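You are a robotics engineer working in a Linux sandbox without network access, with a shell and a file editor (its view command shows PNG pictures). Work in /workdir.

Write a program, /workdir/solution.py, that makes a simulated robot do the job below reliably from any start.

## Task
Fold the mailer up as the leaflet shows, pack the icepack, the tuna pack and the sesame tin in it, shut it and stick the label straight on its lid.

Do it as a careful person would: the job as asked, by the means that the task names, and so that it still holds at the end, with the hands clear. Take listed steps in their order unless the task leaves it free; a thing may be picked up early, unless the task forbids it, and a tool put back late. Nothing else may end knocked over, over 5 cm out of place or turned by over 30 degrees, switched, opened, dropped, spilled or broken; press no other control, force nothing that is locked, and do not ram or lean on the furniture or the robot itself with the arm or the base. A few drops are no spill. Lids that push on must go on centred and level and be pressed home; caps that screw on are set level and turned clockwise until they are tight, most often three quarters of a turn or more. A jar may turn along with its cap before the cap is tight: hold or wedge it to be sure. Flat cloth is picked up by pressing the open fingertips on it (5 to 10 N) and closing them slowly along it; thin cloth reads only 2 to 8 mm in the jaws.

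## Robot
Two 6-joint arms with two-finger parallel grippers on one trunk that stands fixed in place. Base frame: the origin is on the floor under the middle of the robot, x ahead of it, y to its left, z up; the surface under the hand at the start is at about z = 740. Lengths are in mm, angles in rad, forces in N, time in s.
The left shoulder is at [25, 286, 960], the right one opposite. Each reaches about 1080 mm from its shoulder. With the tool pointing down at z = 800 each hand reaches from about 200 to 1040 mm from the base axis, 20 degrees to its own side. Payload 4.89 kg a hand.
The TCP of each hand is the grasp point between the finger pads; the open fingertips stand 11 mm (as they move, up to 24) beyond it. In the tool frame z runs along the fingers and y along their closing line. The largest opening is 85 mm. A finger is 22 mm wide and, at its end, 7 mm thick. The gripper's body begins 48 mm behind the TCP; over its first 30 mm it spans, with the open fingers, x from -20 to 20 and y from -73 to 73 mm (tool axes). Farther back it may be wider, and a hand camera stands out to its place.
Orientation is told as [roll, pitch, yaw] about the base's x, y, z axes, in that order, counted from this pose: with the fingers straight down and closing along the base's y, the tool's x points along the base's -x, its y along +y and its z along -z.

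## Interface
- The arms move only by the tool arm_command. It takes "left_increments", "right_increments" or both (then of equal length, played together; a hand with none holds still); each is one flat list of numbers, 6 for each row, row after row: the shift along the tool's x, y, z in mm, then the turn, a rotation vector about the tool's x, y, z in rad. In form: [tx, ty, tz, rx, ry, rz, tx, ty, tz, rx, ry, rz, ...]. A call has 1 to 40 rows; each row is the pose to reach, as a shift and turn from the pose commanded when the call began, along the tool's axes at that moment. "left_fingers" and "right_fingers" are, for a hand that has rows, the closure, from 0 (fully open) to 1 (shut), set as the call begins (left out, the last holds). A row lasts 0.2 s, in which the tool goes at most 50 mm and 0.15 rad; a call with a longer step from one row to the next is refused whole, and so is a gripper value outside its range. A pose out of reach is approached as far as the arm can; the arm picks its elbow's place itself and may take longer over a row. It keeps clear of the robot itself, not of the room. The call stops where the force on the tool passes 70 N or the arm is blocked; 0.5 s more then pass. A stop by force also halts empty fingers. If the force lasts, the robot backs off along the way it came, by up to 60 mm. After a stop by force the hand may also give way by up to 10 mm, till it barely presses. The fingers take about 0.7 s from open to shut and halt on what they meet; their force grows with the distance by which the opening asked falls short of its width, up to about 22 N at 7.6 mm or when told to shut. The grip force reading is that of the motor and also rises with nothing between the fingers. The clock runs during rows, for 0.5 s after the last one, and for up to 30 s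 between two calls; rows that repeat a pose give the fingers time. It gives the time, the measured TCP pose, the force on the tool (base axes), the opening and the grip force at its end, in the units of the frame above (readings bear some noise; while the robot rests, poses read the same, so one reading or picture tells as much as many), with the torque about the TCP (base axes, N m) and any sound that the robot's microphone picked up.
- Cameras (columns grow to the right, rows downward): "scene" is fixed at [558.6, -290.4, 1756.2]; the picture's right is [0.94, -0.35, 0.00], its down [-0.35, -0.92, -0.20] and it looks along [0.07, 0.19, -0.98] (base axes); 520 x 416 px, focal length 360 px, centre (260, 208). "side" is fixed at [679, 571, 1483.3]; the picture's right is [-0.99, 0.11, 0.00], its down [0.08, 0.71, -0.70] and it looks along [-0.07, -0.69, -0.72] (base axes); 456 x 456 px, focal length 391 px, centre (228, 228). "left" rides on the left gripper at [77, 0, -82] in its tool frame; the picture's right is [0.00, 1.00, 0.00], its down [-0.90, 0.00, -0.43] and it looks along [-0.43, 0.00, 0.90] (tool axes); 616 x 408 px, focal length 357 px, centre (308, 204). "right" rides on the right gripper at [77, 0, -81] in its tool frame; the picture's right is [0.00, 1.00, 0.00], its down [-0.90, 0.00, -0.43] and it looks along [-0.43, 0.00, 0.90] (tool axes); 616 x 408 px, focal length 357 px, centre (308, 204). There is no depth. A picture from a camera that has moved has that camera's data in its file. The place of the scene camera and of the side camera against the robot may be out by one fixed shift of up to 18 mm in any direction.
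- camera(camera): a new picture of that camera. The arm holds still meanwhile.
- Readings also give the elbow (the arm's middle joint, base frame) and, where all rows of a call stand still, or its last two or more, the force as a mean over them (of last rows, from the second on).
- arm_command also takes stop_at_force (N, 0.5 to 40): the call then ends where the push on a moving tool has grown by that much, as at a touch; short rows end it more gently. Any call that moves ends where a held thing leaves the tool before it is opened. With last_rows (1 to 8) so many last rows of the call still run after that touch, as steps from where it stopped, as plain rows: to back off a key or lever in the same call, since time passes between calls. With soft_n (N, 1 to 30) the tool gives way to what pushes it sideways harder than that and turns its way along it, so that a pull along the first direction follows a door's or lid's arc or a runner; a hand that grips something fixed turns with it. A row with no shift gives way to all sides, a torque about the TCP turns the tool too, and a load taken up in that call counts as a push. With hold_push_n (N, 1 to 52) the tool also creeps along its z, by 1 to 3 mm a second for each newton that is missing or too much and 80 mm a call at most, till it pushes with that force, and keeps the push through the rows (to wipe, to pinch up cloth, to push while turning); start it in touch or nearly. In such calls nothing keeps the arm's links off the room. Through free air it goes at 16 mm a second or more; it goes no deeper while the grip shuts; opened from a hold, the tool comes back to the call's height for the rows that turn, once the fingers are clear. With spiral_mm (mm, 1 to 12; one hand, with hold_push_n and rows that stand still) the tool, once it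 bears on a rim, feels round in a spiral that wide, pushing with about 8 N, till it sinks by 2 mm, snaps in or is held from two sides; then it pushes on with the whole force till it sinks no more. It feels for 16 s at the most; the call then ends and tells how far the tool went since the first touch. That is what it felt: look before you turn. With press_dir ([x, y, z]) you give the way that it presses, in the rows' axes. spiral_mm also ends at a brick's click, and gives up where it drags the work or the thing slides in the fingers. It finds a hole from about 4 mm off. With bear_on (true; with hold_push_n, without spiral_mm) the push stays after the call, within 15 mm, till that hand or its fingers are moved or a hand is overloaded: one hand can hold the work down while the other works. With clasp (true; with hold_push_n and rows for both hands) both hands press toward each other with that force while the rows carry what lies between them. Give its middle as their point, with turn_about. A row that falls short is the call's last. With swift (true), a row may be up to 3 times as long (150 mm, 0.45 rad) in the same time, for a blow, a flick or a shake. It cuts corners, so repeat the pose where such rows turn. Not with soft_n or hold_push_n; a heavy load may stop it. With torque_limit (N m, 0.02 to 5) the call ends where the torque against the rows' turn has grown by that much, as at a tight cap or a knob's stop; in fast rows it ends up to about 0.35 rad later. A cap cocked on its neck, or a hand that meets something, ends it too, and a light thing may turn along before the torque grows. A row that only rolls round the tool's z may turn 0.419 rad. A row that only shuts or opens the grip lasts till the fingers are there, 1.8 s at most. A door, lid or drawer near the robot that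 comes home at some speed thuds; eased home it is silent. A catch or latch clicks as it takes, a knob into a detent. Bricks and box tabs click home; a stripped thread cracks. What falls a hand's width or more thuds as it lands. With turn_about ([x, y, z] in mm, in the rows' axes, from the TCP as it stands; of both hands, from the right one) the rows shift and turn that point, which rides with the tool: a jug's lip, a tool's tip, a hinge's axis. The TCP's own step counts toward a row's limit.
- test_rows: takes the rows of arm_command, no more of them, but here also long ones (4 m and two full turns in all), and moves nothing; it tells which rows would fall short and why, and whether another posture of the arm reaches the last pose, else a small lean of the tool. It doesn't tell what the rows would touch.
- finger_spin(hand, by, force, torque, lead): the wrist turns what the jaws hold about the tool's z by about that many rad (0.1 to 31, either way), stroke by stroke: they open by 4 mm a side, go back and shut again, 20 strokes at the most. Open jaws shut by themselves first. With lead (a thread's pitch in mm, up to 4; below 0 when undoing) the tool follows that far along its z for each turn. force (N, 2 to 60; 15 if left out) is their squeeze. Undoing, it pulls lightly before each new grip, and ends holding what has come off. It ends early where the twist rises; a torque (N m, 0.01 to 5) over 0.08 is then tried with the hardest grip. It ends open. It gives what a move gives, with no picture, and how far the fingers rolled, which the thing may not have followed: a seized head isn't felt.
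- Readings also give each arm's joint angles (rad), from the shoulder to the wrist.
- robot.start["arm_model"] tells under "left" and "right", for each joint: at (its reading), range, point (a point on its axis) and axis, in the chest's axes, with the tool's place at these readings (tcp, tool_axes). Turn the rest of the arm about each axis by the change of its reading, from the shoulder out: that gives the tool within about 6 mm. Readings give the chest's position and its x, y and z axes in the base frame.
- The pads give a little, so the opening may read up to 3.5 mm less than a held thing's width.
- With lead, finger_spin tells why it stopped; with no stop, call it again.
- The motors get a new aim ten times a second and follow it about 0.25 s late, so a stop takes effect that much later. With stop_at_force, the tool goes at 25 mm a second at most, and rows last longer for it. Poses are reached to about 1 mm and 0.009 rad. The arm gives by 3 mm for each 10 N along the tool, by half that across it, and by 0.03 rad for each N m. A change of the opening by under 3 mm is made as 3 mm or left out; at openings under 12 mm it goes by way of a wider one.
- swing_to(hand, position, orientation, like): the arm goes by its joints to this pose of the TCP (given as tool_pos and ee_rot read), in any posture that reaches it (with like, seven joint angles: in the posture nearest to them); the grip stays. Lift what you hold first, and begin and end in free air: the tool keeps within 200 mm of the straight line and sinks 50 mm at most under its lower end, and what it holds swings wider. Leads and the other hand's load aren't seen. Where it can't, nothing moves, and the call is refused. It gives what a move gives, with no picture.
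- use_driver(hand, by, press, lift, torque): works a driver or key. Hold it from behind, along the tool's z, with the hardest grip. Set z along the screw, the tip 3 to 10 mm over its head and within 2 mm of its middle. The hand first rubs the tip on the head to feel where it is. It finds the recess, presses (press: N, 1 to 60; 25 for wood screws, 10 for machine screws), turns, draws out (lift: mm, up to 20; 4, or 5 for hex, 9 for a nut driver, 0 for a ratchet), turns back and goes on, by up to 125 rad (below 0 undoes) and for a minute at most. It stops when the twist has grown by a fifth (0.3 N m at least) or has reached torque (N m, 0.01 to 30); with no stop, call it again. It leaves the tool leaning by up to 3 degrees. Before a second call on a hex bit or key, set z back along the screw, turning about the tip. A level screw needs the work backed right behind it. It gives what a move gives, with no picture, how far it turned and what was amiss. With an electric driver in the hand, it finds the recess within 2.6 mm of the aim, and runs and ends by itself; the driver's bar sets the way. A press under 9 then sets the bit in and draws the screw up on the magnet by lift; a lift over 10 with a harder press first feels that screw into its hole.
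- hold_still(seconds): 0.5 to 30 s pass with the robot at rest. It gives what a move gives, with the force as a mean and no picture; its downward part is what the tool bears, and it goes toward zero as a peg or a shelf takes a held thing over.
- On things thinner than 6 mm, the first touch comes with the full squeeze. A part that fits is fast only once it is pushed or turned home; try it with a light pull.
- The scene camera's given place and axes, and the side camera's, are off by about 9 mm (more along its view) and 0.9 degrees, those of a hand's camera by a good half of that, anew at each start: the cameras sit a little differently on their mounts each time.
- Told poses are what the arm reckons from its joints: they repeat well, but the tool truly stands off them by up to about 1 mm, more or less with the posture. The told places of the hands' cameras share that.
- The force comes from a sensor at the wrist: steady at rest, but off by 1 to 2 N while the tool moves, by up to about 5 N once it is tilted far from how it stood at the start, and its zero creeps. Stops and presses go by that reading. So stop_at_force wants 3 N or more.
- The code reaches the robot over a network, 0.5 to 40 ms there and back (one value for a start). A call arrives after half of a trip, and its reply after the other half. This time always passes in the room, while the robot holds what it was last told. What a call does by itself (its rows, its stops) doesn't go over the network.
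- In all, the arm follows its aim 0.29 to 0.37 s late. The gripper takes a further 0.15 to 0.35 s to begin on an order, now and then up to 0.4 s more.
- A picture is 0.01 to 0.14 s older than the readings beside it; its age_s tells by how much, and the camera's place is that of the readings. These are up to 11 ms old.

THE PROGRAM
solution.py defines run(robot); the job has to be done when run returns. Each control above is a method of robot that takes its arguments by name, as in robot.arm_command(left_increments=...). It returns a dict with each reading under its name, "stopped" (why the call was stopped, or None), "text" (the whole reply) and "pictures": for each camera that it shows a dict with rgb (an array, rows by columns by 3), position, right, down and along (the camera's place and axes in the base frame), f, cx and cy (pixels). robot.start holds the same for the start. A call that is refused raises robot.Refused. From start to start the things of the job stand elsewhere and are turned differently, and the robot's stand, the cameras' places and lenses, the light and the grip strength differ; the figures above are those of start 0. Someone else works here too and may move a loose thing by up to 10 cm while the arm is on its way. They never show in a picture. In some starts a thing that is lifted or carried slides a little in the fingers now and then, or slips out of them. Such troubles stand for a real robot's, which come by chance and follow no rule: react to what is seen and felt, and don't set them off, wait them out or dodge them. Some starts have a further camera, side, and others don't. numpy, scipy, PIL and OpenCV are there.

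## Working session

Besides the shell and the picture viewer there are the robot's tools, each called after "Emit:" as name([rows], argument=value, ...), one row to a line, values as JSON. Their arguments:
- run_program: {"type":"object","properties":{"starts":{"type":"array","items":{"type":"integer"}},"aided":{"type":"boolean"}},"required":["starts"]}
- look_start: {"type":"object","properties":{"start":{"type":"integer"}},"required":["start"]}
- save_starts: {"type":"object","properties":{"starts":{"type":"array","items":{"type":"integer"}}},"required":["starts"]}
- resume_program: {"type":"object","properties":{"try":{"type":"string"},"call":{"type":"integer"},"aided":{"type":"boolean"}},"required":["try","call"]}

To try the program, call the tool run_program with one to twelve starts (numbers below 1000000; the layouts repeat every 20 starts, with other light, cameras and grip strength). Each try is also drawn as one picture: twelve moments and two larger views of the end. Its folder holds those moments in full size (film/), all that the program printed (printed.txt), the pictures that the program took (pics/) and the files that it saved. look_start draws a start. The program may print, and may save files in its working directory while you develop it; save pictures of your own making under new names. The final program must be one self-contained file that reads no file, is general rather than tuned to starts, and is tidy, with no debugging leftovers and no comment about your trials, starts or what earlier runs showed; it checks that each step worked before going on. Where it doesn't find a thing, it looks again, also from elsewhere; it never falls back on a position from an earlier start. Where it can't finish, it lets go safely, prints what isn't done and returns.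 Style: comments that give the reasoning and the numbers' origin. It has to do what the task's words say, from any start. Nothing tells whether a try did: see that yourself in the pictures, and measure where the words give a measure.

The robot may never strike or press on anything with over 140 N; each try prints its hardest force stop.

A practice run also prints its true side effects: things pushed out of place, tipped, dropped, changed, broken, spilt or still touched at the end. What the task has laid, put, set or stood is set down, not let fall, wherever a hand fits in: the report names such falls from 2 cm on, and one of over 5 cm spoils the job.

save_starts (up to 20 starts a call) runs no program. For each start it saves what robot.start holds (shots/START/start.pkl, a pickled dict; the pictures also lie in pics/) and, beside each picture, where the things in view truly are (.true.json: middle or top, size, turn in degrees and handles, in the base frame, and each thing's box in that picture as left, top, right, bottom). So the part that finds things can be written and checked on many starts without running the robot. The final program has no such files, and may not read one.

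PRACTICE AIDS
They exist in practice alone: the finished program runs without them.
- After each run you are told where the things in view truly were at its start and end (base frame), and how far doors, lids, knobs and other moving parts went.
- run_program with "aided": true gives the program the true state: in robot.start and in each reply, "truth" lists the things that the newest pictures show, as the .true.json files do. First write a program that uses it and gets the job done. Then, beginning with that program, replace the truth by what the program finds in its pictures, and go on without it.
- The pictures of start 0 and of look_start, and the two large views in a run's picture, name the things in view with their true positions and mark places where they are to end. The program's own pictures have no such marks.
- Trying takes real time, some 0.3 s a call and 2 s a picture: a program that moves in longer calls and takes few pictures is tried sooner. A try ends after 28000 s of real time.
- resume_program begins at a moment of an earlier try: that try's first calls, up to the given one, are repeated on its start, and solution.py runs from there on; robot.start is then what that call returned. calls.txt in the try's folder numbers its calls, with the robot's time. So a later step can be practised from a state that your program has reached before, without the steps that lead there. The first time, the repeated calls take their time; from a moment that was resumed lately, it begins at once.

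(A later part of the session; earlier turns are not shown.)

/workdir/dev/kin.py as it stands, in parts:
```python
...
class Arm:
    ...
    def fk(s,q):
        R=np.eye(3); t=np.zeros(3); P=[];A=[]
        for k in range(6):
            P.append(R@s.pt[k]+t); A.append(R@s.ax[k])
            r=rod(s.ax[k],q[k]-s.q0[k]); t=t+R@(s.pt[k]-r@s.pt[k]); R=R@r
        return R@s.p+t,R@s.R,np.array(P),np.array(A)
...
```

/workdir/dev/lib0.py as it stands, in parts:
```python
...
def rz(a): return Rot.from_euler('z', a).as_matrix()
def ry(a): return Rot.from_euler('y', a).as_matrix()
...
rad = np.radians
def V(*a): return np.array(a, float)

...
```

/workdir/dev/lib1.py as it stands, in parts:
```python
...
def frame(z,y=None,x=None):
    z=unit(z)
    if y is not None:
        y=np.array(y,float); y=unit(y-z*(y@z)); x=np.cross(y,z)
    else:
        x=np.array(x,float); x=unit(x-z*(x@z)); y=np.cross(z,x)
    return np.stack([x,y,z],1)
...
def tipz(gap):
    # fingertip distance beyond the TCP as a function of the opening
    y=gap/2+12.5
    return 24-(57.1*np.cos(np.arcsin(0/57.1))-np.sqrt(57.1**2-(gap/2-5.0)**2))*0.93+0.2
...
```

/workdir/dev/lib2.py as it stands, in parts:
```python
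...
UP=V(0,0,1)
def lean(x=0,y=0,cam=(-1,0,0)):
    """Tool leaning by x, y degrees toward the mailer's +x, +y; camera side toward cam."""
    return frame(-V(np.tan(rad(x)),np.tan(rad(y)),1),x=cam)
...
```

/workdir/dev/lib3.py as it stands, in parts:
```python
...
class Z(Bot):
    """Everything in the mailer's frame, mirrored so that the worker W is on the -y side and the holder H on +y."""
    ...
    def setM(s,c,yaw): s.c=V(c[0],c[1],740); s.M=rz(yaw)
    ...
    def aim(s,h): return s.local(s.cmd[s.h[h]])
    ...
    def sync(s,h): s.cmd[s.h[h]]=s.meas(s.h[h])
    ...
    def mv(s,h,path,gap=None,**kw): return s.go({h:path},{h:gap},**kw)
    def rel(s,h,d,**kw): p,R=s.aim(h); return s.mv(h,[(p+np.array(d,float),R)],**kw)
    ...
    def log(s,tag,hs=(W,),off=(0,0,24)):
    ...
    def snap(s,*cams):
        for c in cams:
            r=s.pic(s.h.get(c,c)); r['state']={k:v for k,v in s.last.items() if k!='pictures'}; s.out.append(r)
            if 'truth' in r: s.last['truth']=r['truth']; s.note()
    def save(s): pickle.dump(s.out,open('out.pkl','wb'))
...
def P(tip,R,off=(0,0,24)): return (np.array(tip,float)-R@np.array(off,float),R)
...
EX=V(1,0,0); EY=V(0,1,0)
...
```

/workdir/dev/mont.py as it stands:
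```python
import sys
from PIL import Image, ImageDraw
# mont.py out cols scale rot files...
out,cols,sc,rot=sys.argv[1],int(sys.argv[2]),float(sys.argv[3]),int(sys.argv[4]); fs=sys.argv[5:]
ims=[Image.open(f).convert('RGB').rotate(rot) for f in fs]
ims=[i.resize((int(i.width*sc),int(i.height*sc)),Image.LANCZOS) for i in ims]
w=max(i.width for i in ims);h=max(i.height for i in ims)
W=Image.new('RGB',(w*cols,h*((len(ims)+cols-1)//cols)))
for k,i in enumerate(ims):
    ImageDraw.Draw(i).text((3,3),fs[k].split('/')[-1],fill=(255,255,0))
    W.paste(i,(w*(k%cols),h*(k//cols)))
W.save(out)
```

View /workdir/tmp/a.png

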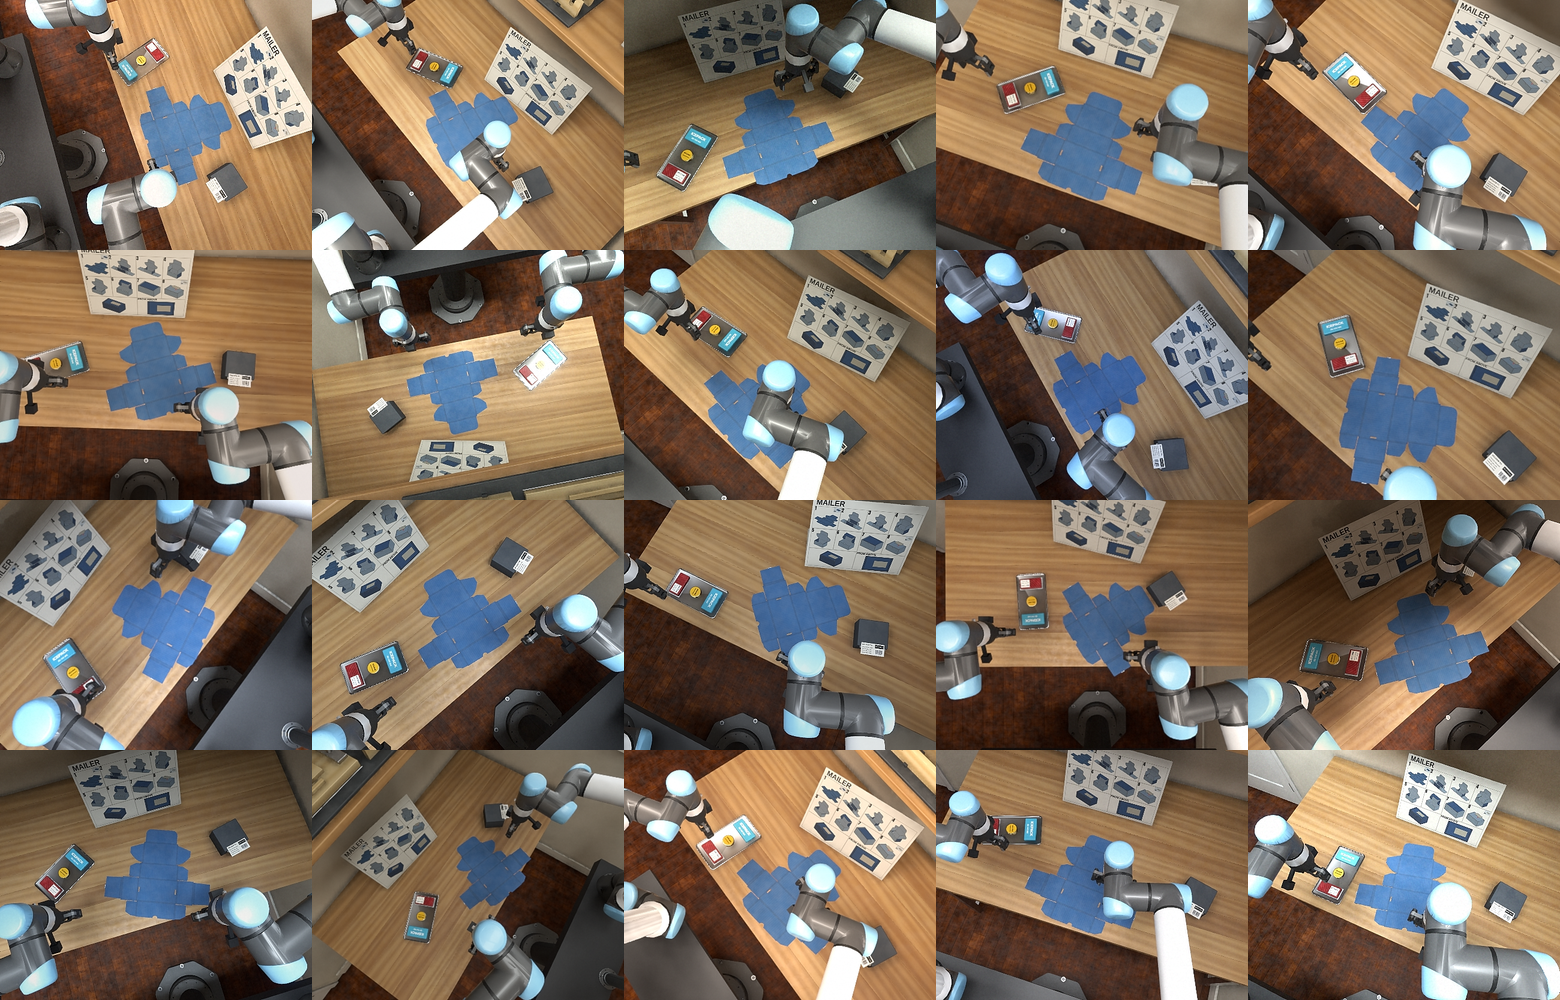

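```bash
cd /workdir && python3 - <<'E'
from PIL import Image
pts={0:(255,128),1:(537,112),2:(757,65),3:(1138,58),4:(1507,93),5:(143,303),6:(445,447),7:(855,362),8:(1205,390),9:(1492,375),10:(93,558),11:(400,555),12:(882,548),13:(1122,543),14:(1418,572),15:(162,800),16:(407,838),17:(882,858),18:(1145,803),19:(1462,822)}
o=Image.new('RGB',(5*280,4*280))
for k,(x,y) in pts.items():
    x=(x-312*(k%5))/0.6; y=(y-250*(k//5))/0.6
    o.paste(Image.open(f'shots/{k}/pics/000_scene.png').crop((int(x-35),int(y-35),int(x+35),int(y+35))).resize((280,280),Image.BICUBIC),(280*(k%5),280*(k//5)))
o.save('tmp/a.png')
E
```

```text
(no output)
```

View /workdir/tmp/a.png

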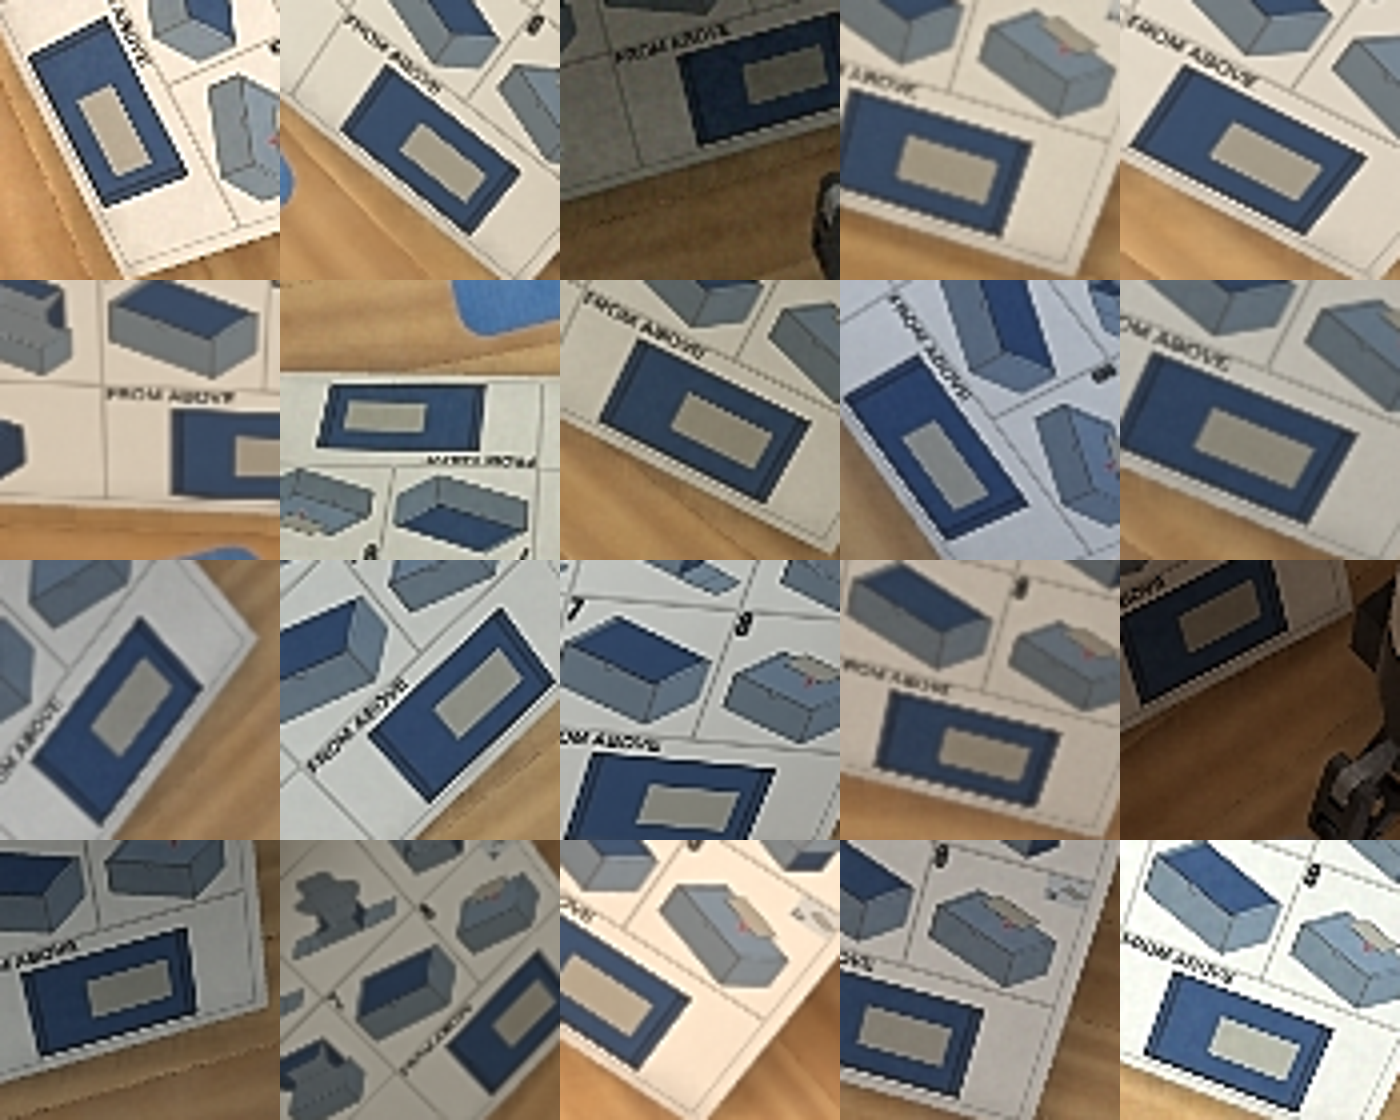

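```bash
cd /workdir && tail -n 3 runs/035_start3/calls.txt && cat > dev/s6.py <<'E'
def label_tool(dip=25): return frame((np.cos(rad(dip)),0,-np.sin(rad(dip))),x=(0,-1,0))
def fetch_label(b,bite=8,dip=25):
    t=b.TT['label']; keep=b.c,b.M; b.setM(t['centre'],rad(t['yaw']+90)); R=label_tool(dip); off=(0,0,tipz(0))
    b.mv(W,[P((-80,60,200),lean(0,0)),P((-10,0,150),ry(rad(25))@lean())],gap=30,hold=1); b.snap(W)
    b.mv(W,[P((-70,0,130),lean(-35,0,(-1,-1,0))),P((-50,0,80),R,off)],gap=18,hold=2); b.snap(W); b.sync(W)
    b.mv(W,[P((-35,0,75),R,off),P((-23+bite,0,75),R,off)],step=5,hold=2); b.snap(W); b.log('at')
    b.mv(W,[b.aim(W)],gap=0,hold=4); b.snap(W,'side'); b.log('pinch'); print(b.TT['label'])
    for d in ((-2,0,6),(-4,0,8),(-8,0,10),(-15,0,15)):
        b.rel(W,d,step=3,hold=2); b.snap(W); b.log('pull'); print(b.TT['label']['centre'],b.TT['label']['yaw'],b.TT['label']['tilt'],b.TT['label']['foot_top_z'])
    b.snap('side'); b.c,b.M=keep
E
cat > dev/e13.py <<'E'
def run(robot):
    b = Z(robot); b.setM((530,-31),rad(-3)); b.brief=1
    b.rel(W,(0,-60,100)); b.mv(H,[P((-10,230,190),lean(0,40))]); b.snap('scene','side')
    fetch_label(b); b.save()
E
dev/mk e13
```

```text
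272 561.1 s arm_command
273 563.8 s arm_command
274 563.8 s camera
```

Emit:
resume_program(try="runs/035_start3", call=273, aided=true)

```text
start 3: the program ran to its end; ended at 589 s after 22 calls; force stops 0; side effects: none; picture: runs/036_start3/film.png
truly, at the start (base frame, mm): mailer middle [530.0, -29.0, 741.0], turned -93.0 degrees; icepack middle [795.0, 201.0, 752.0], turned -140.0 degrees; mailer inside top [534.0, -29.0, 743.0], turned -93.0 degrees; tuna pack middle [689.0, 328.0, 752.0], turned -140.0 degrees; sesame tin middle [742.0, 265.0, 752.0], turned -140.0 degrees; label middle [595.0, -463.0, 815.0], turned -75.0 degrees; mailer right back ear middle [609.0, -141.0, 741.0], turned to 0.0 degrees (shut 90.0, open 0.0); mailer right inner wall middle [520.0, -228.0, 741.0], turned to -0.0 degrees (shut 90.0, open 0.0); mailer right wall top middle [521.0, -191.0, 741.0], turned to -0.0 degrees (shut 90.0, open 0.0); mailer right lid wing middle [695.0, -141.0, 741.0], turned to 0.0 degrees (shut 90.0, open 0.0); mailer right outer wall middle [523.0, -153.0, 741.0], turned to -0.0 degrees (shut 90.0, open 0.0); goods tray middle [742.0, 265.0, 744.0], turned -140.0 degrees; label feeder middle [653.0, -447.0, 777.0], turned -75.0 degrees; mailer back wall middle [616.0, -34.0, 741.0], turned to -0.0 degrees (shut 90.0, open 0.0); mailer right front ear middle [439.0, -132.0, 741.0], turned to -0.0 degrees (shut 90.0, open 0.0); mailer lid middle [701.0, -38.0, 741.0], turned to -0.0 degrees (shut 90.0, open 0.0)
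truly, at the end (base frame, mm): mailer middle [530.0, -31.0, 741.0], turned -93.0 degrees; sesame tin middle [531.0, -31.0, 783.0], turned -93.0 degrees; label middle [595.0, -463.0, 815.0], turned -75.0 degrees; label feeder middle [653.0, -447.0, 777.0], turned -75.0 degrees; mailer left wall top middle [535.0, 54.0, 811.0], turned to 90.7 degrees (shut 90.0, open 0.0); mailer left outer wall middle [535.0, 57.0, 777.0], turned to 89.6 degrees (shut 90.0, open 0.0); mailer left lid wing middle [537.0, 46.0, 784.0], turned to 90.6 degrees (shut 90.0, open 0.0); mailer left inner wall middle [535.0, 50.0, 777.0], turned to 88.7 degrees (shut 90.0, open 0.0); mailer lid middle [531.0, -31.0, 809.0], turned to 91.5 degrees (shut 90.0, open 0.0); goods tray middle [742.0, 265.0, 744.0], turned -140.0 degrees; mailer front wall middle [479.0, -28.0, 776.0], turned to 89.3 degrees (shut 90.0, open 0.0); mailer back wall middle [581.0, -34.0, 777.0], turned to 91.1 degrees (shut 90.0, open 0.0); mailer right wall top middle [526.0, -116.0, 811.0], turned to 92.0 degrees (shut 90.0, open 0.0); mailer right lid wing middle [529.0, -108.0, 784.0], turned to 90.9 degrees (shut 90.0, open 0.0); mailer right inner wall middle [526.0, -112.0, 777.0], turned to 87.4 degrees (shut 90.0, open 0.0); mailer right front ear middle [497.0, -114.0, 775.0], turned to 89.5 degrees (shut 90.0, open 0.0)
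truly, parts that move: mailer right back ear turns from 90 (shut) to 0 (open) degrees: 0 at the start, 0 to 89.5 on the way, 89.5 at the end; mailer right inner wall turns from 90 (shut) to 0 (open) degrees: -0 at the start, -0 to 87.4 on the way, 87.4 at the end; mailer right wall top turns from 90 (shut) to 0 (open) degrees: -0 at the start, -0 to 92 on the way, 92 at the end; mailer right lid wing turns from 90 (shut) to 0 (open) degrees: 0 at the start, 0 to 90.9 on the way, 90.9 at the end; mailer right outer wall turns from 90 (shut) to 0 (open) degrees: -0 at the start, -0 to 89.6 on the way, 89.6 at the end; mailer back wall turns from 90 (shut) to 0 (open) degrees: -0 at the start, -0 to 91.1 on the way, 91.1 at the end; mailer right front ear turns from 90 (shut) to 0 (open) degrees: -0 at the start, -0 to 89.5 on the way, 89.5 at the end; mailer lid turns from 90 (shut) to 0 (open) degrees: -0 at the start, -34.4 to 91.5 on the way, 91.5 at the end
!! short by 32.0 ["right hand out of reach, approached as far as the arm can: row 2 (row 2: the arm would meet the robot's body; short by 4.0 mm and 0.0 rad)"]
[at] t=579 |W [-46.8 0.7 79.5] F[0. -2.2 -0.6] g18.3 |M[49. 434. 1.] -93 t0 LID=92 Lwing=91 Rwing=91
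[pinch] t=581 |W [-46.8 0.8 79.5] F[-0.1 -2.3 -0.7] g0.0 |M[49. 434. 1.] -93 t0 LID=92 Lwing=91 Rwing=91
{'name': 'label', 'centre': [595.0, -463.0, 815.0], 'size': [90.0, 46.0, 0.0], 'yaw': -75.0, 'tilt': 0, 'foot_top_z': [815.0, 816.0]}
[pull] t=583 |W [-49. 0.5 85.4] F[0.5 -1.6 -0.7] g0.0 |M[49. 434. 1.] -93 t0 LID=92 Lwing=91 Rwing=91
[595.0, -463.0, 815.0] -75.0 0 [815.0, 816.0]
[pull] t=585 |W [-53. 0.7 93. ] F[0.7 -1.4 -1.1] g0.0 |M[49. 434. 1.] -93 t0 LID=92 Lwing=91 Rwing=91
[595.0, -463.0, 815.0] -75.0 0 [815.0, 816.0]
[pull] t=587 |W [-60.5 0.1 102.8] F[0.6 -1.9 -0.8] g0.0 |M[49. 434. 1.] -93 t0 LID=92 Lwing=91 Rwing=91
[595.0, -463.0, 815.0] -75.0 0 [815.0, 816.0]
!! short by 6.0 ["right hand out of reach, approached as far as the arm can: row 7 (row 7: the arm would meet the robot's body; short by 3.0 mm and 0.0 rad)"]
[pull] t=589 |W [-71.5 0.6 113.9] F[0.9 -2. -1. ] g0.0 |M[49. 434. 1.] -93 t0 LID=92 Lwing=91 Rwing=91
[595.0, -463.0, 815.0] -75.0 0 [815.0, 816.0]
```

```bash
cd /workdir && ls runs/036_start3/pics/*.png | head -20; python3 dev/mont.py tmp/a.png 3 0.85 0 $(ls runs/036_start3/pics/*.png | sed -n '1,5p;7p'); python3 - <<'E'
import pickle
o=pickle.load(open('runs/036_start3/out.pkl','rb'))
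for r in o[2:5]: print(r['state']['right_joint angles'], r['state']['right_tool_pos'],r['state']['right_elbow'])
E
```

```text
runs/036_start3/pics/331_scene.png
runs/036_start3/pics/332_side.png
runs/036_start3/pics/334_right.png
runs/036_start3/pics/336_right.png
runs/036_start3/pics/338_right.png
runs/036_start3/pics/340_right.png
runs/036_start3/pics/341_side.png
runs/036_start3/pics/343_right.png
runs/036_start3/pics/345_right.png
runs/036_start3/pics/347_right.png
runs/036_start3/pics/349_right.png
runs/036_start3/pics/350_side.png
[-0.239, 0.431, 0.0, 1.609, 1.648, 1.775, -0.457] [593.7, -462.7, 911.8] [234.0, -454.9, 1346.1]
[-0.937, 0.89, 0.0, 2.684, 4.239, 0.567, -2.393] [524.9, -481.5, 831.3] [260.9, -681.9, 1228.1]
[-0.922, 0.894, 0.0, 2.67, 4.25, 0.578, -2.37] [528.6, -480.0, 829.6] [266.0, -679.9, 1226.0]
```

View /workdir/tmp/a.png

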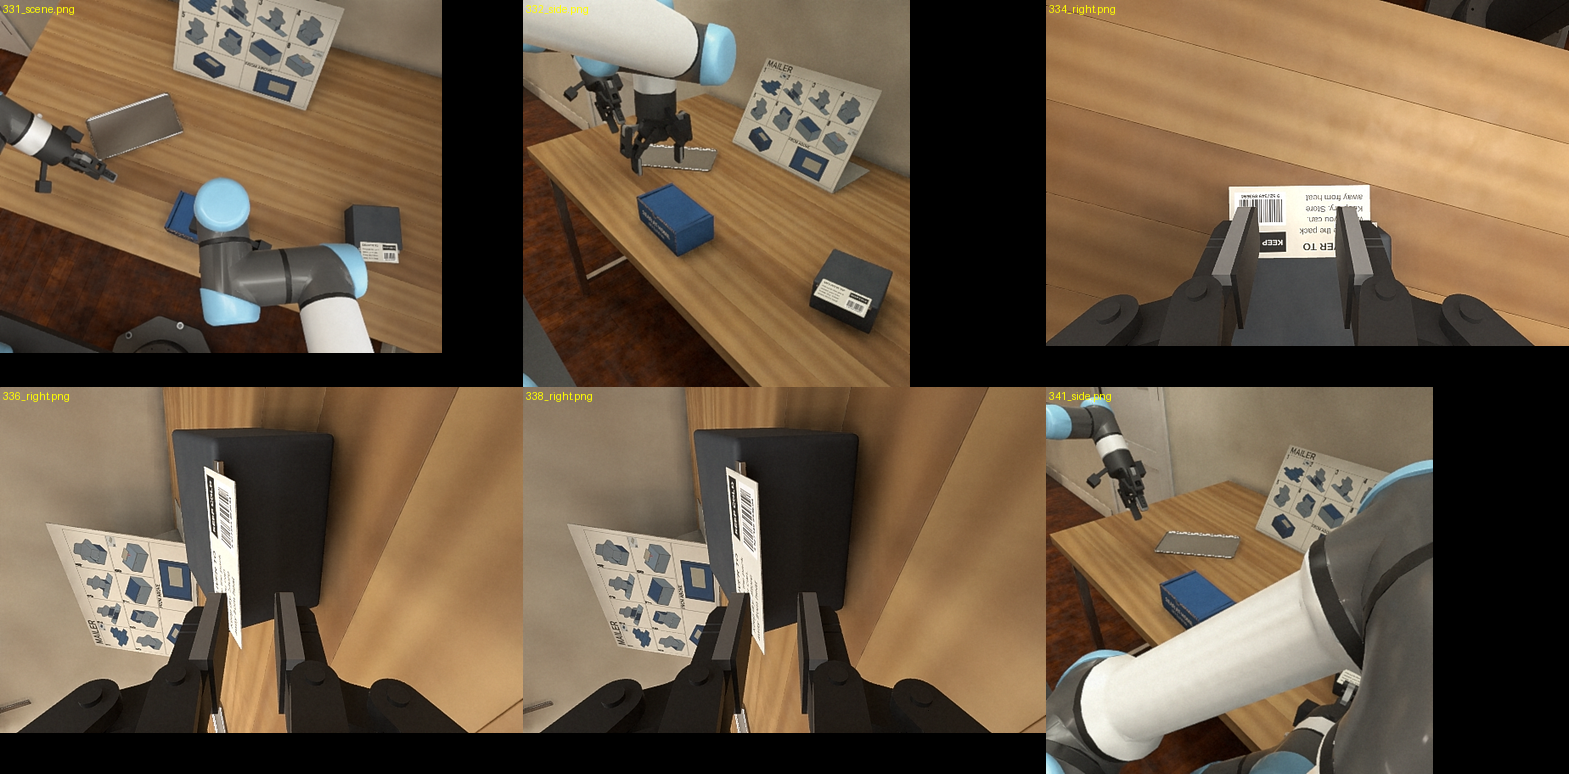

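```bash
cd /workdir && sed -n '274,280p' runs/036_start3/calls.txt && cat > dev/s6.py <<'E'
def label_tool(phi,dip): return rz(rad(phi))@frame((np.cos(rad(dip)),0,-np.sin(rad(dip))),x=(0,1,0))
def lab(b): t=b.TT['label']; print('   label',t['centre'],t['yaw'],t['tilt'],t['foot_top_z'],t['size'])
def fetch_label(b,phi=75,dip=15):
    t=b.TT['label']; keep=b.c,b.M; b.setM(t['centre'],rad(t['yaw']+90)); R=label_tool(phi,dip); off=(0,0,tipz(0)); d=rz(rad(phi))@EX; p=V(-14,-35,75)
    b.mv(W,[P((-30,-40,190),lean(0,-20)),P(p-d*40+UP*40,label_tool(phi,35),off),P(p-d*25,R,off)],gap=18,hold=2); b.snap(W); b.sync(W)
    b.mv(W,[P(p,R,off)],step=5,hold=2); b.snap(W); b.log('at')
    b.mv(W,[b.aim(W)],gap=0,hold=4); b.snap(W,'side'); b.log('pinch'); lab(b)
    for d in ((-2,0,6),(-4,0,8),(-8,0,10),(-15,0,15),(-20,0,25)):
        b.rel(W,d,step=3,hold=2); b.snap(W); b.log('pull'); lab(b)
    b.snap('side'); b.c,b.M=keep
E
cat > dev/e13.py <<'E'
def run(robot):
    b = Z(robot); b.setM((530,-31),rad(-3)); b.brief=1
    fetch_label(b); b.save()
E
dev/mk e13
```

```text
274 566.0 s arm_command
275 569.2 s arm_command
276 569.2 s camera
277 569.3 s camera
278 573.0 s arm_command
279 573.0 s camera
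280 577.7 s arm_command
```

Emit:
resume_program(try="runs/036_start3", call=276, aided=true)

```text
start 3: the program ran to its end; ended at 589 s after 18 calls; force stops 0; side effects: none; picture: runs/037_start3/film.png
truly, at the start (base frame, mm): mailer middle [530.0, -29.0, 741.0], turned -93.0 degrees; icepack middle [795.0, 201.0, 752.0], turned -140.0 degrees; mailer inside top [534.0, -29.0, 743.0], turned -93.0 degrees; tuna pack middle [689.0, 328.0, 752.0], turned -140.0 degrees; sesame tin middle [742.0, 265.0, 752.0], turned -140.0 degrees; label middle [595.0, -463.0, 815.0], turned -75.0 degrees; mailer right back ear middle [609.0, -141.0, 741.0], turned to 0.0 degrees (shut 90.0, open 0.0); mailer right inner wall middle [520.0, -228.0, 741.0], turned to -0.0 degrees (shut 90.0, open 0.0); mailer right wall top middle [521.0, -191.0, 741.0], turned to -0.0 degrees (shut 90.0, open 0.0); mailer right lid wing middle [695.0, -141.0, 741.0], turned to 0.0 degrees (shut 90.0, open 0.0); mailer right outer wall middle [523.0, -153.0, 741.0], turned to -0.0 degrees (shut 90.0, open 0.0); goods tray middle [742.0, 265.0, 744.0], turned -140.0 degrees; label feeder middle [653.0, -447.0, 777.0], turned -75.0 degrees; mailer back wall middle [616.0, -34.0, 741.0], turned to -0.0 degrees (shut 90.0, open 0.0); mailer right front ear middle [439.0, -132.0, 741.0], turned to -0.0 degrees (shut 90.0, open 0.0); mailer lid middle [701.0, -38.0, 741.0], turned to -0.0 degrees (shut 90.0, open 0.0)
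truly, at the end (base frame, mm): mailer middle [530.0, -31.0, 741.0], turned -93.0 degrees; label middle [595.0, -463.0, 815.0], turned -75.0 degrees; mailer left wall top middle [535.0, 54.0, 811.0], turned to 90.7 degrees (shut 90.0, open 0.0); mailer left outer wall middle [535.0, 57.0, 777.0], turned to 89.6 degrees (shut 90.0, open 0.0); mailer left lid wing middle [537.0, 46.0, 784.0], turned to 90.6 degrees (shut 90.0, open 0.0); mailer left inner wall middle [535.0, 50.0, 777.0], turned to 88.7 degrees (shut 90.0, open 0.0); label feeder middle [653.0, -447.0, 777.0], turned -75.0 degrees; mailer lid middle [531.0, -31.0, 809.0], turned to 91.5 degrees (shut 90.0, open 0.0); goods tray middle [742.0, 265.0, 744.0], turned -140.0 degrees; mailer tuck flap middle [482.0, -28.0, 776.0], turned to 88.1 degrees (shut 90.0, open 0.0); mailer front wall middle [479.0, -28.0, 776.0], turned to 89.3 degrees (shut 90.0, open 0.0); mailer back wall middle [581.0, -34.0, 777.0], turned to 91.1 degrees (shut 90.0, open 0.0); mailer right wall top middle [526.0, -116.0, 811.0], turned to 92.0 degrees (shut 90.0, open 0.0); mailer right lid wing middle [529.0, -108.0, 784.0], turned to 90.9 degrees (shut 90.0, open 0.0); mailer right inner wall middle [526.0, -112.0, 777.0], turned to 87.4 degrees (shut 90.0, open 0.0); mailer right outer wall middle [526.0, -119.0, 777.0], turned to 89.6 degrees (shut 90.0, open 0.0)
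truly, parts that move: mailer right back ear turns from 90 (shut) to 0 (open) degrees: 0 at the start, 0 to 0 on the way, 0 at the end; mailer right inner wall turns from 90 (shut) to 0 (open) degrees: -0 at the start, -0 to 87.4 on the way, 87.4 at the end; mailer right wall top turns from 90 (shut) to 0 (open) degrees: -0 at the start, -0 to 92 on the way, 92 at the end; mailer right lid wing turns from 90 (shut) to 0 (open) degrees: 0 at the start, 0 to 90.9 on the way, 90.9 at the end; mailer right outer wall turns from 90 (shut) to 0 (open) degrees: -0 at the start, -0 to 89.6 on the way, 89.6 at the end; mailer back wall turns from 90 (shut) to 0 (open) degrees: -0 at the start, -0 to 91.1 on the way, 91.1 at the end; mailer right front ear turns from 90 (shut) to 0 (open) degrees: -0 at the start, -0 to -0 on the way, -0 at the end; mailer lid turns from 90 (shut) to 0 (open) degrees: -0 at the start, -0 to 91.5 on the way, 91.5 at the end
!! stopped stopped in row 18 (right hand): the arm was blocked (forearm on something outside); the commanded pose is now the measured one
!! stopped stopped in row 3 (right hand): the arm was blocked (forearm on something outside); the commanded pose is now the measured one
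[at] t=575 STOP(stopped in row 3 (right hand):) |W [-21.8 -42.5 143.6] F[-0.7 -0.6 0. ] g18.3 |M[49. 434. 1.] -93 t0 LID=92 TUCK=88 Lwing=91 Rwing=91
[pinch] t=578 |W [-21.6 -42.2 143.9] F[-0.8 -0.2 -0.3] g0.0 |M[49. 434. 1.] -93 t0 LID=92 TUCK=88 Lwing=91 Rwing=91
   label [595.0, -463.0, 815.0] -75.0 0 [815.0, 816.0] [90.0, 46.0, 0.0]
[pull] t=579 |W [-23.8 -42. 149.8] F[-0.6 -0. -0.9] g0.0 |M[49. 434. 1.] -93 t0 LID=92 TUCK=88 Lwing=91 Rwing=91
   label [595.0, -463.0, 815.0] -75.0 0 [815.0, 816.0] [90.0, 46.0, 0.0]
[pull] t=581 |W [-27.9 -42.6 157.8] F[-0.4 0.2 -0.8] g0.0 |M[49. 434. 1.] -93 t0 LID=92 TUCK=88 Lwing=91 Rwing=91
   label [595.0, -463.0, 815.0] -75.0 0 [815.0, 816.0] [90.0, 46.0, 0.0]
[pull] t=583 |W [-35.5 -42.6 167.7] F[-0.7 -0.1 -0.1] g0.0 |M[49. 434. 1.] -93 t0 LID=92 TUCK=88 Lwing=91 Rwing=91
   label [595.0, -463.0, 815.0] -75.0 0 [815.0, 816.0] [90.0, 46.0, 0.0]
[pull] t=586 |W [-50.4 -42. 182.3] F[-0.8 -0.1 -0.4] g0.0 |M[49. 434. 1.] -93 t0 LID=92 TUCK=88 Lwing=91 Rwing=91
   label [595.0, -463.0, 815.0] -75.0 0 [815.0, 816.0] [90.0, 46.0, 0.0]
[pull] t=589 |W [-71.2 -42.2 207.8] F[-0.5 -0.4 -0.5] g0.0 |M[49. 434. 1.] -93 t0 LID=92 TUCK=88 Lwing=91 Rwing=91
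   label [595.0, -463.0, 815.0] -75.0 0 [815.0, 816.0] [90.0, 46.0, 0.0]
```

```bash
cd /workdir && python3 - <<'E'
import pickle,sys
sys.path.insert(0,'dev')
from kin import *
o=pickle.load(open('runs/037_start3/out.pkl','rb')); st=pickle.load(open('shots/3/start.pkl','rb')); A=Arm(st,'right')
for r in o[:1]:
    q=np.array(r['state']['right_joint angles'])[A.i]; print(q, r['state']['right_tool_pos'],r['state']['right_ee_rot']); print(A.fk(q)[2].round())
print(A.rng, A.q0); print(A.fk(A.q0)[2].round(), A.fk(A.q0)[3].round(2))
E
python3 dev/mont.py tmp/a.png 3 1 0 runs/037_start3/film/10* $(ls runs/037_start3/pics/*side.png | head -1) $(ls runs/037_start3/pics/*right.png | head -1)
```

```text
[-0.703  0.426  1.709  1.583  1.086 -0.955] [585.3, -541.5, 903.3] [0.717, -0.021, 0.103]
[[  60. -420.  960.]
 [ 149. -315.  960.]
 [ 199. -528. 1347.]
 [ 451. -742. 1138.]
 [ 533. -645. 1138.]
 [ 593. -635. 1010.]]
[[-2.96706  2.96706]
 [-1.65806  1.95477]
 [ 0.03491  2.86234]
 [-1.15192  4.76475]
 [-2.96706  2.96706]
 [-3.05433  3.05433]] [0.08029 0.24731 1.66295 1.91183 1.57167 0.08133]
[[  60. -420.  960.]
 [  49. -282.  960.]
 [ 163. -405. 1372.]
 [ 532. -375. 1242.]
 [ 521. -248. 1242.]
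 [ 621. -240. 1142.]] [[ 0.    0.    1.  ]
 [-0.08  1.    0.  ]
 [-0.08  1.    0.  ]
 [ 0.08 -1.    0.  ]
 [-1.   -0.08 -0.  ]
 [ 0.   -0.   -1.  ]]
```

View /workdir/tmp/a.png

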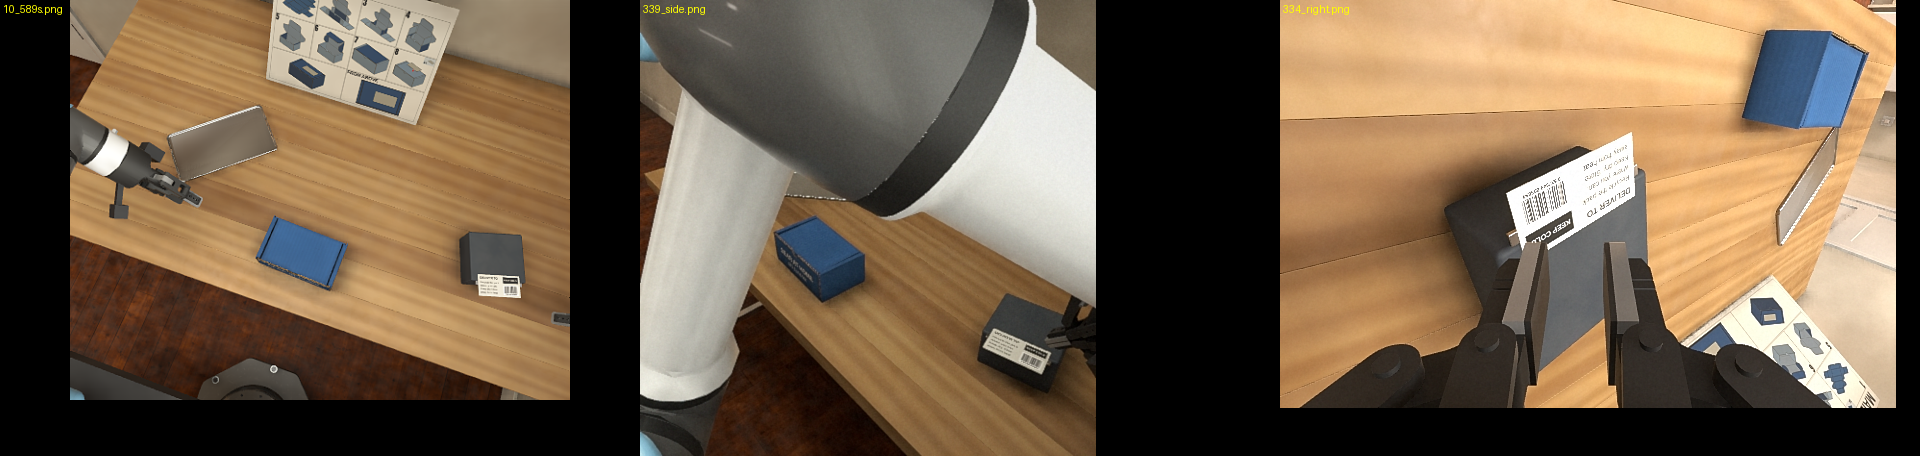

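```bash
cd /workdir && python3 - <<'E'
import pickle,numpy as np
for k in range(20):
    st=pickle.load(open(f'shots/{k}/start.pkl','rb'))
    print(k,{c:np.round(p['position']).astype(int).tolist() for c,p in st['pictures'].items() if c in('scene','side')},'chest',st['chest position'],np.round(st['arm_model']['right']['point'][0]))
E
python3 dev/mont.py tmp/a.png 2 1.3 0 shots/3/pics/000_scene.png shots/3/pics/000_side.png shots/3/pics/000_left.png shots/3/pics/000_right.png
```

```text
0 {'scene': [559, -290, 1756], 'side': [679, 571, 1483]} chest [0.1, -0.0, 960.0] [  60. -420.    0.]
1 {'scene': [352, -444, 2102], 'side': [194, -717, 1399]} chest [-0.0, 0.1, 960.1] [  60. -420.    0.]
2 {'scene': [178, 247, 1760], 'side': [683, 700, 1646]} chest [-0.0, -0.1, 959.8] [  60. -420.    0.]
3 {'scene': [354, -125, 1792], 'side': [112, -676, 1376]} chest [0.0, 0.1, 960.1] [  60. -420.    0.]
4 {'scene': [489, 38, 1811], 'side': [692, 764, 1604]} chest [-0.0, -0.0, 960.1] [  60. -420.    0.]
5 {'scene': [500, -33, 1825], 'side': [801, -565, 1610]} chest [0.1, 0.0, 960.1] [  60. -420.    0.]
6 {'scene': [855, -27, 1931], 'side': [631, 791, 1492]} chest [-0.1, 0.1, 960.1] [  60. -420.    0.]
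7 {'scene': [313, -275, 2084], 'side': [612, -560, 1546]} chest [0.2, -0.2, 959.9] [  60. -420.    0.]
8 {'scene': [488, -98, 1838], 'side': [758, 758, 1573]} chest [-0.1, 0.1, 959.8] [  60. -420.    0.]
9 {'scene': [534, -102, 1798], 'side': [815, 749, 1597]} chest [-0.1, 0.1, 959.9] [  60. -420.    0.]
10 {'scene': [430, 159, 1781], 'side': [615, -648, 1511]} chest [-0.0, 0.0, 959.9] [  60. -420.    0.]
11 {'scene': [589, 35, 1843], 'side': [633, -612, 1613]} chest [0.1, -0.1, 960.2] [  60. -420.    0.]
12 {'scene': [465, -76, 1836], 'side': [657, -624, 1601]} chest [0.0, 0.2, 960.0] [  60. -420.    0.]
13 {'scene': [739, 14, 1806], 'side': [753, 833, 1824]} chest [-0.1, 0.2, 960.0] [  60. -420.    0.]
14 {'scene': [424, 178, 1785], 'side': [749, 1057, 2152]} chest [-0.0, -0.1, 960.0] [  60. -420.    0.]
15 {'scene': [574, 54, 1816], 'side': [468, -632, 1451]} chest [-0.1, 0.0, 960.1] [  60. -420.    0.]
16 {'scene': [599, 175, 1778], 'side': [358, 1628, 2161]} chest [-0.0, -0.1, 959.9] [  60. -420.    0.]
17 {'scene': [326, -96, 2122], 'side': [314, -571, 1427]} chest [-0.0, -0.2, 960.0] [  60. -420.    0.]
18 {'scene': [199, -184, 2133], 'side': [743, -605, 1646]} chest [0.0, 0.0, 959.9] [  60. -420.    0.]
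19 {'scene': [418, -104, 1754], 'side': [271, -582, 1432]} chest [-0.2, 0.0, 960.0] [  60. -420.    0.]
```

View /workdir/tmp/a.png

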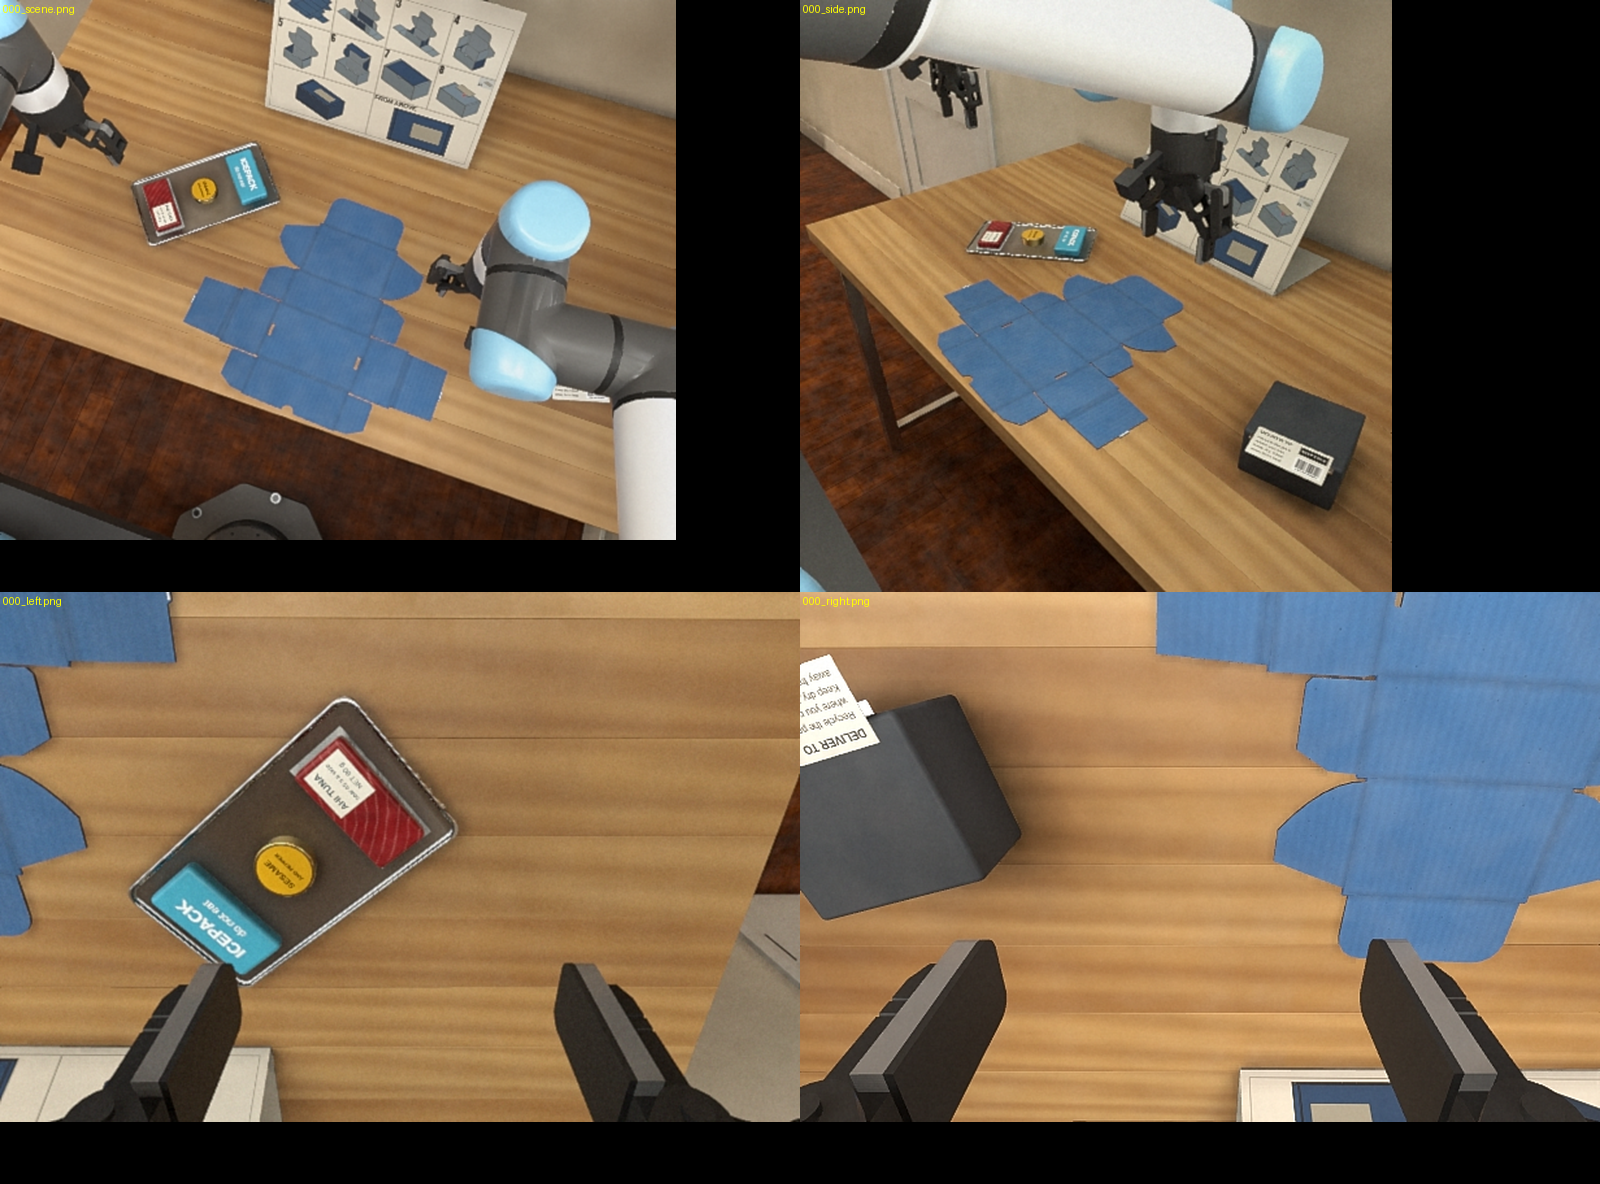

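```bash
cd /workdir && sed -n '276,282p' runs/037_start3/calls.txt && cat > dev/e14.py <<'E'
def run(robot):
    b = Z(robot); b.setM((0,0),0); b.brief=1
    for z,p in (((0.1,-1,-0.25),(560,150,330)),((-0.3,-1,0.2),(600,150,330))):
        R=frame(z,x=(0,0,1))
        b.mv(H,[P((560,200,260),lean(0,40,(-1,0,0))),P(p,frame(z,x=(-1,0,0)))]); b.snap(H)
    b.save()
E
dev/mk e14
```

```text
276 569.2 s camera
277 573.3 s arm_command
278 573.3 s camera
279 575.2 s arm_command
280 575.2 s camera
281 577.5 s arm_command
282 577.5 s camera
```

Emit:
resume_program(try="runs/037_start3", call=278, aided=true)

```text
start 3: the program ran to its end; ended at 580 s after 4 calls; force stops 0; side effects: none; picture: runs/038_start3/film.png
truly, at the start (base frame, mm): mailer middle [530.0, -29.0, 741.0], turned -93.0 degrees; icepack middle [795.0, 201.0, 752.0], turned -140.0 degrees; mailer inside top [534.0, -29.0, 743.0], turned -93.0 degrees; tuna pack middle [689.0, 328.0, 752.0], turned -140.0 degrees; sesame tin middle [742.0, 265.0, 752.0], turned -140.0 degrees; label middle [595.0, -463.0, 815.0], turned -75.0 degrees; mailer right back ear middle [609.0, -141.0, 741.0], turned to 0.0 degrees (shut 90.0, open 0.0); mailer right inner wall middle [520.0, -228.0, 741.0], turned to -0.0 degrees (shut 90.0, open 0.0); mailer right wall top middle [521.0, -191.0, 741.0], turned to -0.0 degrees (shut 90.0, open 0.0); mailer right lid wing middle [695.0, -141.0, 741.0], turned to 0.0 degrees (shut 90.0, open 0.0); mailer right outer wall middle [523.0, -153.0, 741.0], turned to -0.0 degrees (shut 90.0, open 0.0); goods tray middle [742.0, 265.0, 744.0], turned -140.0 degrees; label feeder middle [653.0, -447.0, 777.0], turned -75.0 degrees; mailer back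 wall middle [616.0, -34.0, 741.0], turned to -0.0 degrees (shut 90.0, open 0.0); mailer right front ear middle [439.0, -132.0, 741.0], turned to -0.0 degrees (shut 90.0, open 0.0); mailer lid middle [701.0, -38.0, 741.0], turned to -0.0 degrees (shut 90.0, open 0.0)
truly, at the end (base frame, mm): mailer middle [530.0, -31.0, 741.0], turned -93.0 degrees; label middle [595.0, -463.0, 815.0], turned -75.0 degrees; label feeder middle [653.0, -447.0, 777.0], turned -75.0 degrees; mailer left wall top middle [535.0, 54.0, 811.0], turned to 90.7 degrees (shut 90.0, open 0.0); mailer left outer wall middle [535.0, 57.0, 777.0], turned to 89.6 degrees (shut 90.0, open 0.0); mailer left inner wall middle [535.0, 50.0, 777.0], turned to 88.7 degrees (shut 90.0, open 0.0); mailer lid middle [531.0, -31.0, 809.0], turned to 91.5 degrees (shut 90.0, open 0.0); mailer back wall middle [581.0, -34.0, 777.0], turned to 91.1 degrees (shut 90.0, open 0.0); goods tray middle [742.0, 265.0, 744.0], turned -140.0 degrees; mailer front wall middle [479.0, -28.0, 776.0], turned to 89.3 degrees (shut 90.0, open 0.0); mailer right wall top middle [526.0, -116.0, 811.0], turned to 92.0 degrees (shut 90.0, open 0.0); mailer right lid wing middle [529.0, -108.0, 784.0], turned to 90.9 degrees (shut 90.0, open 0.0); mailer right outer wall middle [526.0, -119.0, 777.0], turned to 89.6 degrees (shut 90.0, open 0.0)
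truly, parts that move: mailer right back ear turns from 90 (shut) to 0 (open) degrees: 0 at the start, 0 to 0 on the way, 0 at the end; mailer right inner wall turns from 90 (shut) to 0 (open) degrees: -0 at the start, -0 to 87.4 on the way, 87.4 at the end; mailer right wall top turns from 90 (shut) to 0 (open) degrees: -0 at the start, -0 to 92 on the way, 92 at the end; mailer right lid wing turns from 90 (shut) to 0 (open) degrees: 0 at the start, 0 to 90.9 on the way, 90.9 at the end; mailer right outer wall turns from 90 (shut) to 0 (open) degrees: -0 at the start, -0 to 89.6 on the way, 89.6 at the end; mailer back wall turns from 90 (shut) to 0 (open) degrees: -0 at the start, -0 to 91.1 on the way, 91.1 at the end; mailer right front ear turns from 90 (shut) to 0 (open) degrees: -0 at the start, -0 to -0 on the way, -0 at the end; mailer lid turns from 90 (shut) to 0 (open) degrees: -0 at the start, -0 to 91.5 on the way, 91.5 at the end
```

```bash
cd /workdir && python3 dev/mont.py tmp/a.png 2 1.2 -90 runs/038_start3/pics/*left.png; python3 - <<'E'
from PIL import Image; import glob
fs=sorted(glob.glob('/workdir/runs/038_start3/pics/*left.png')); o=Image.new('RGB',(2*530,800))
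for i,f in enumerate(fs): o.paste(Image.open(f).rotate(-90,expand=True).resize((530,800)),(530*i,0))
o.save('/workdir/tmp/a.png')
E
```

```text
(no output)
```

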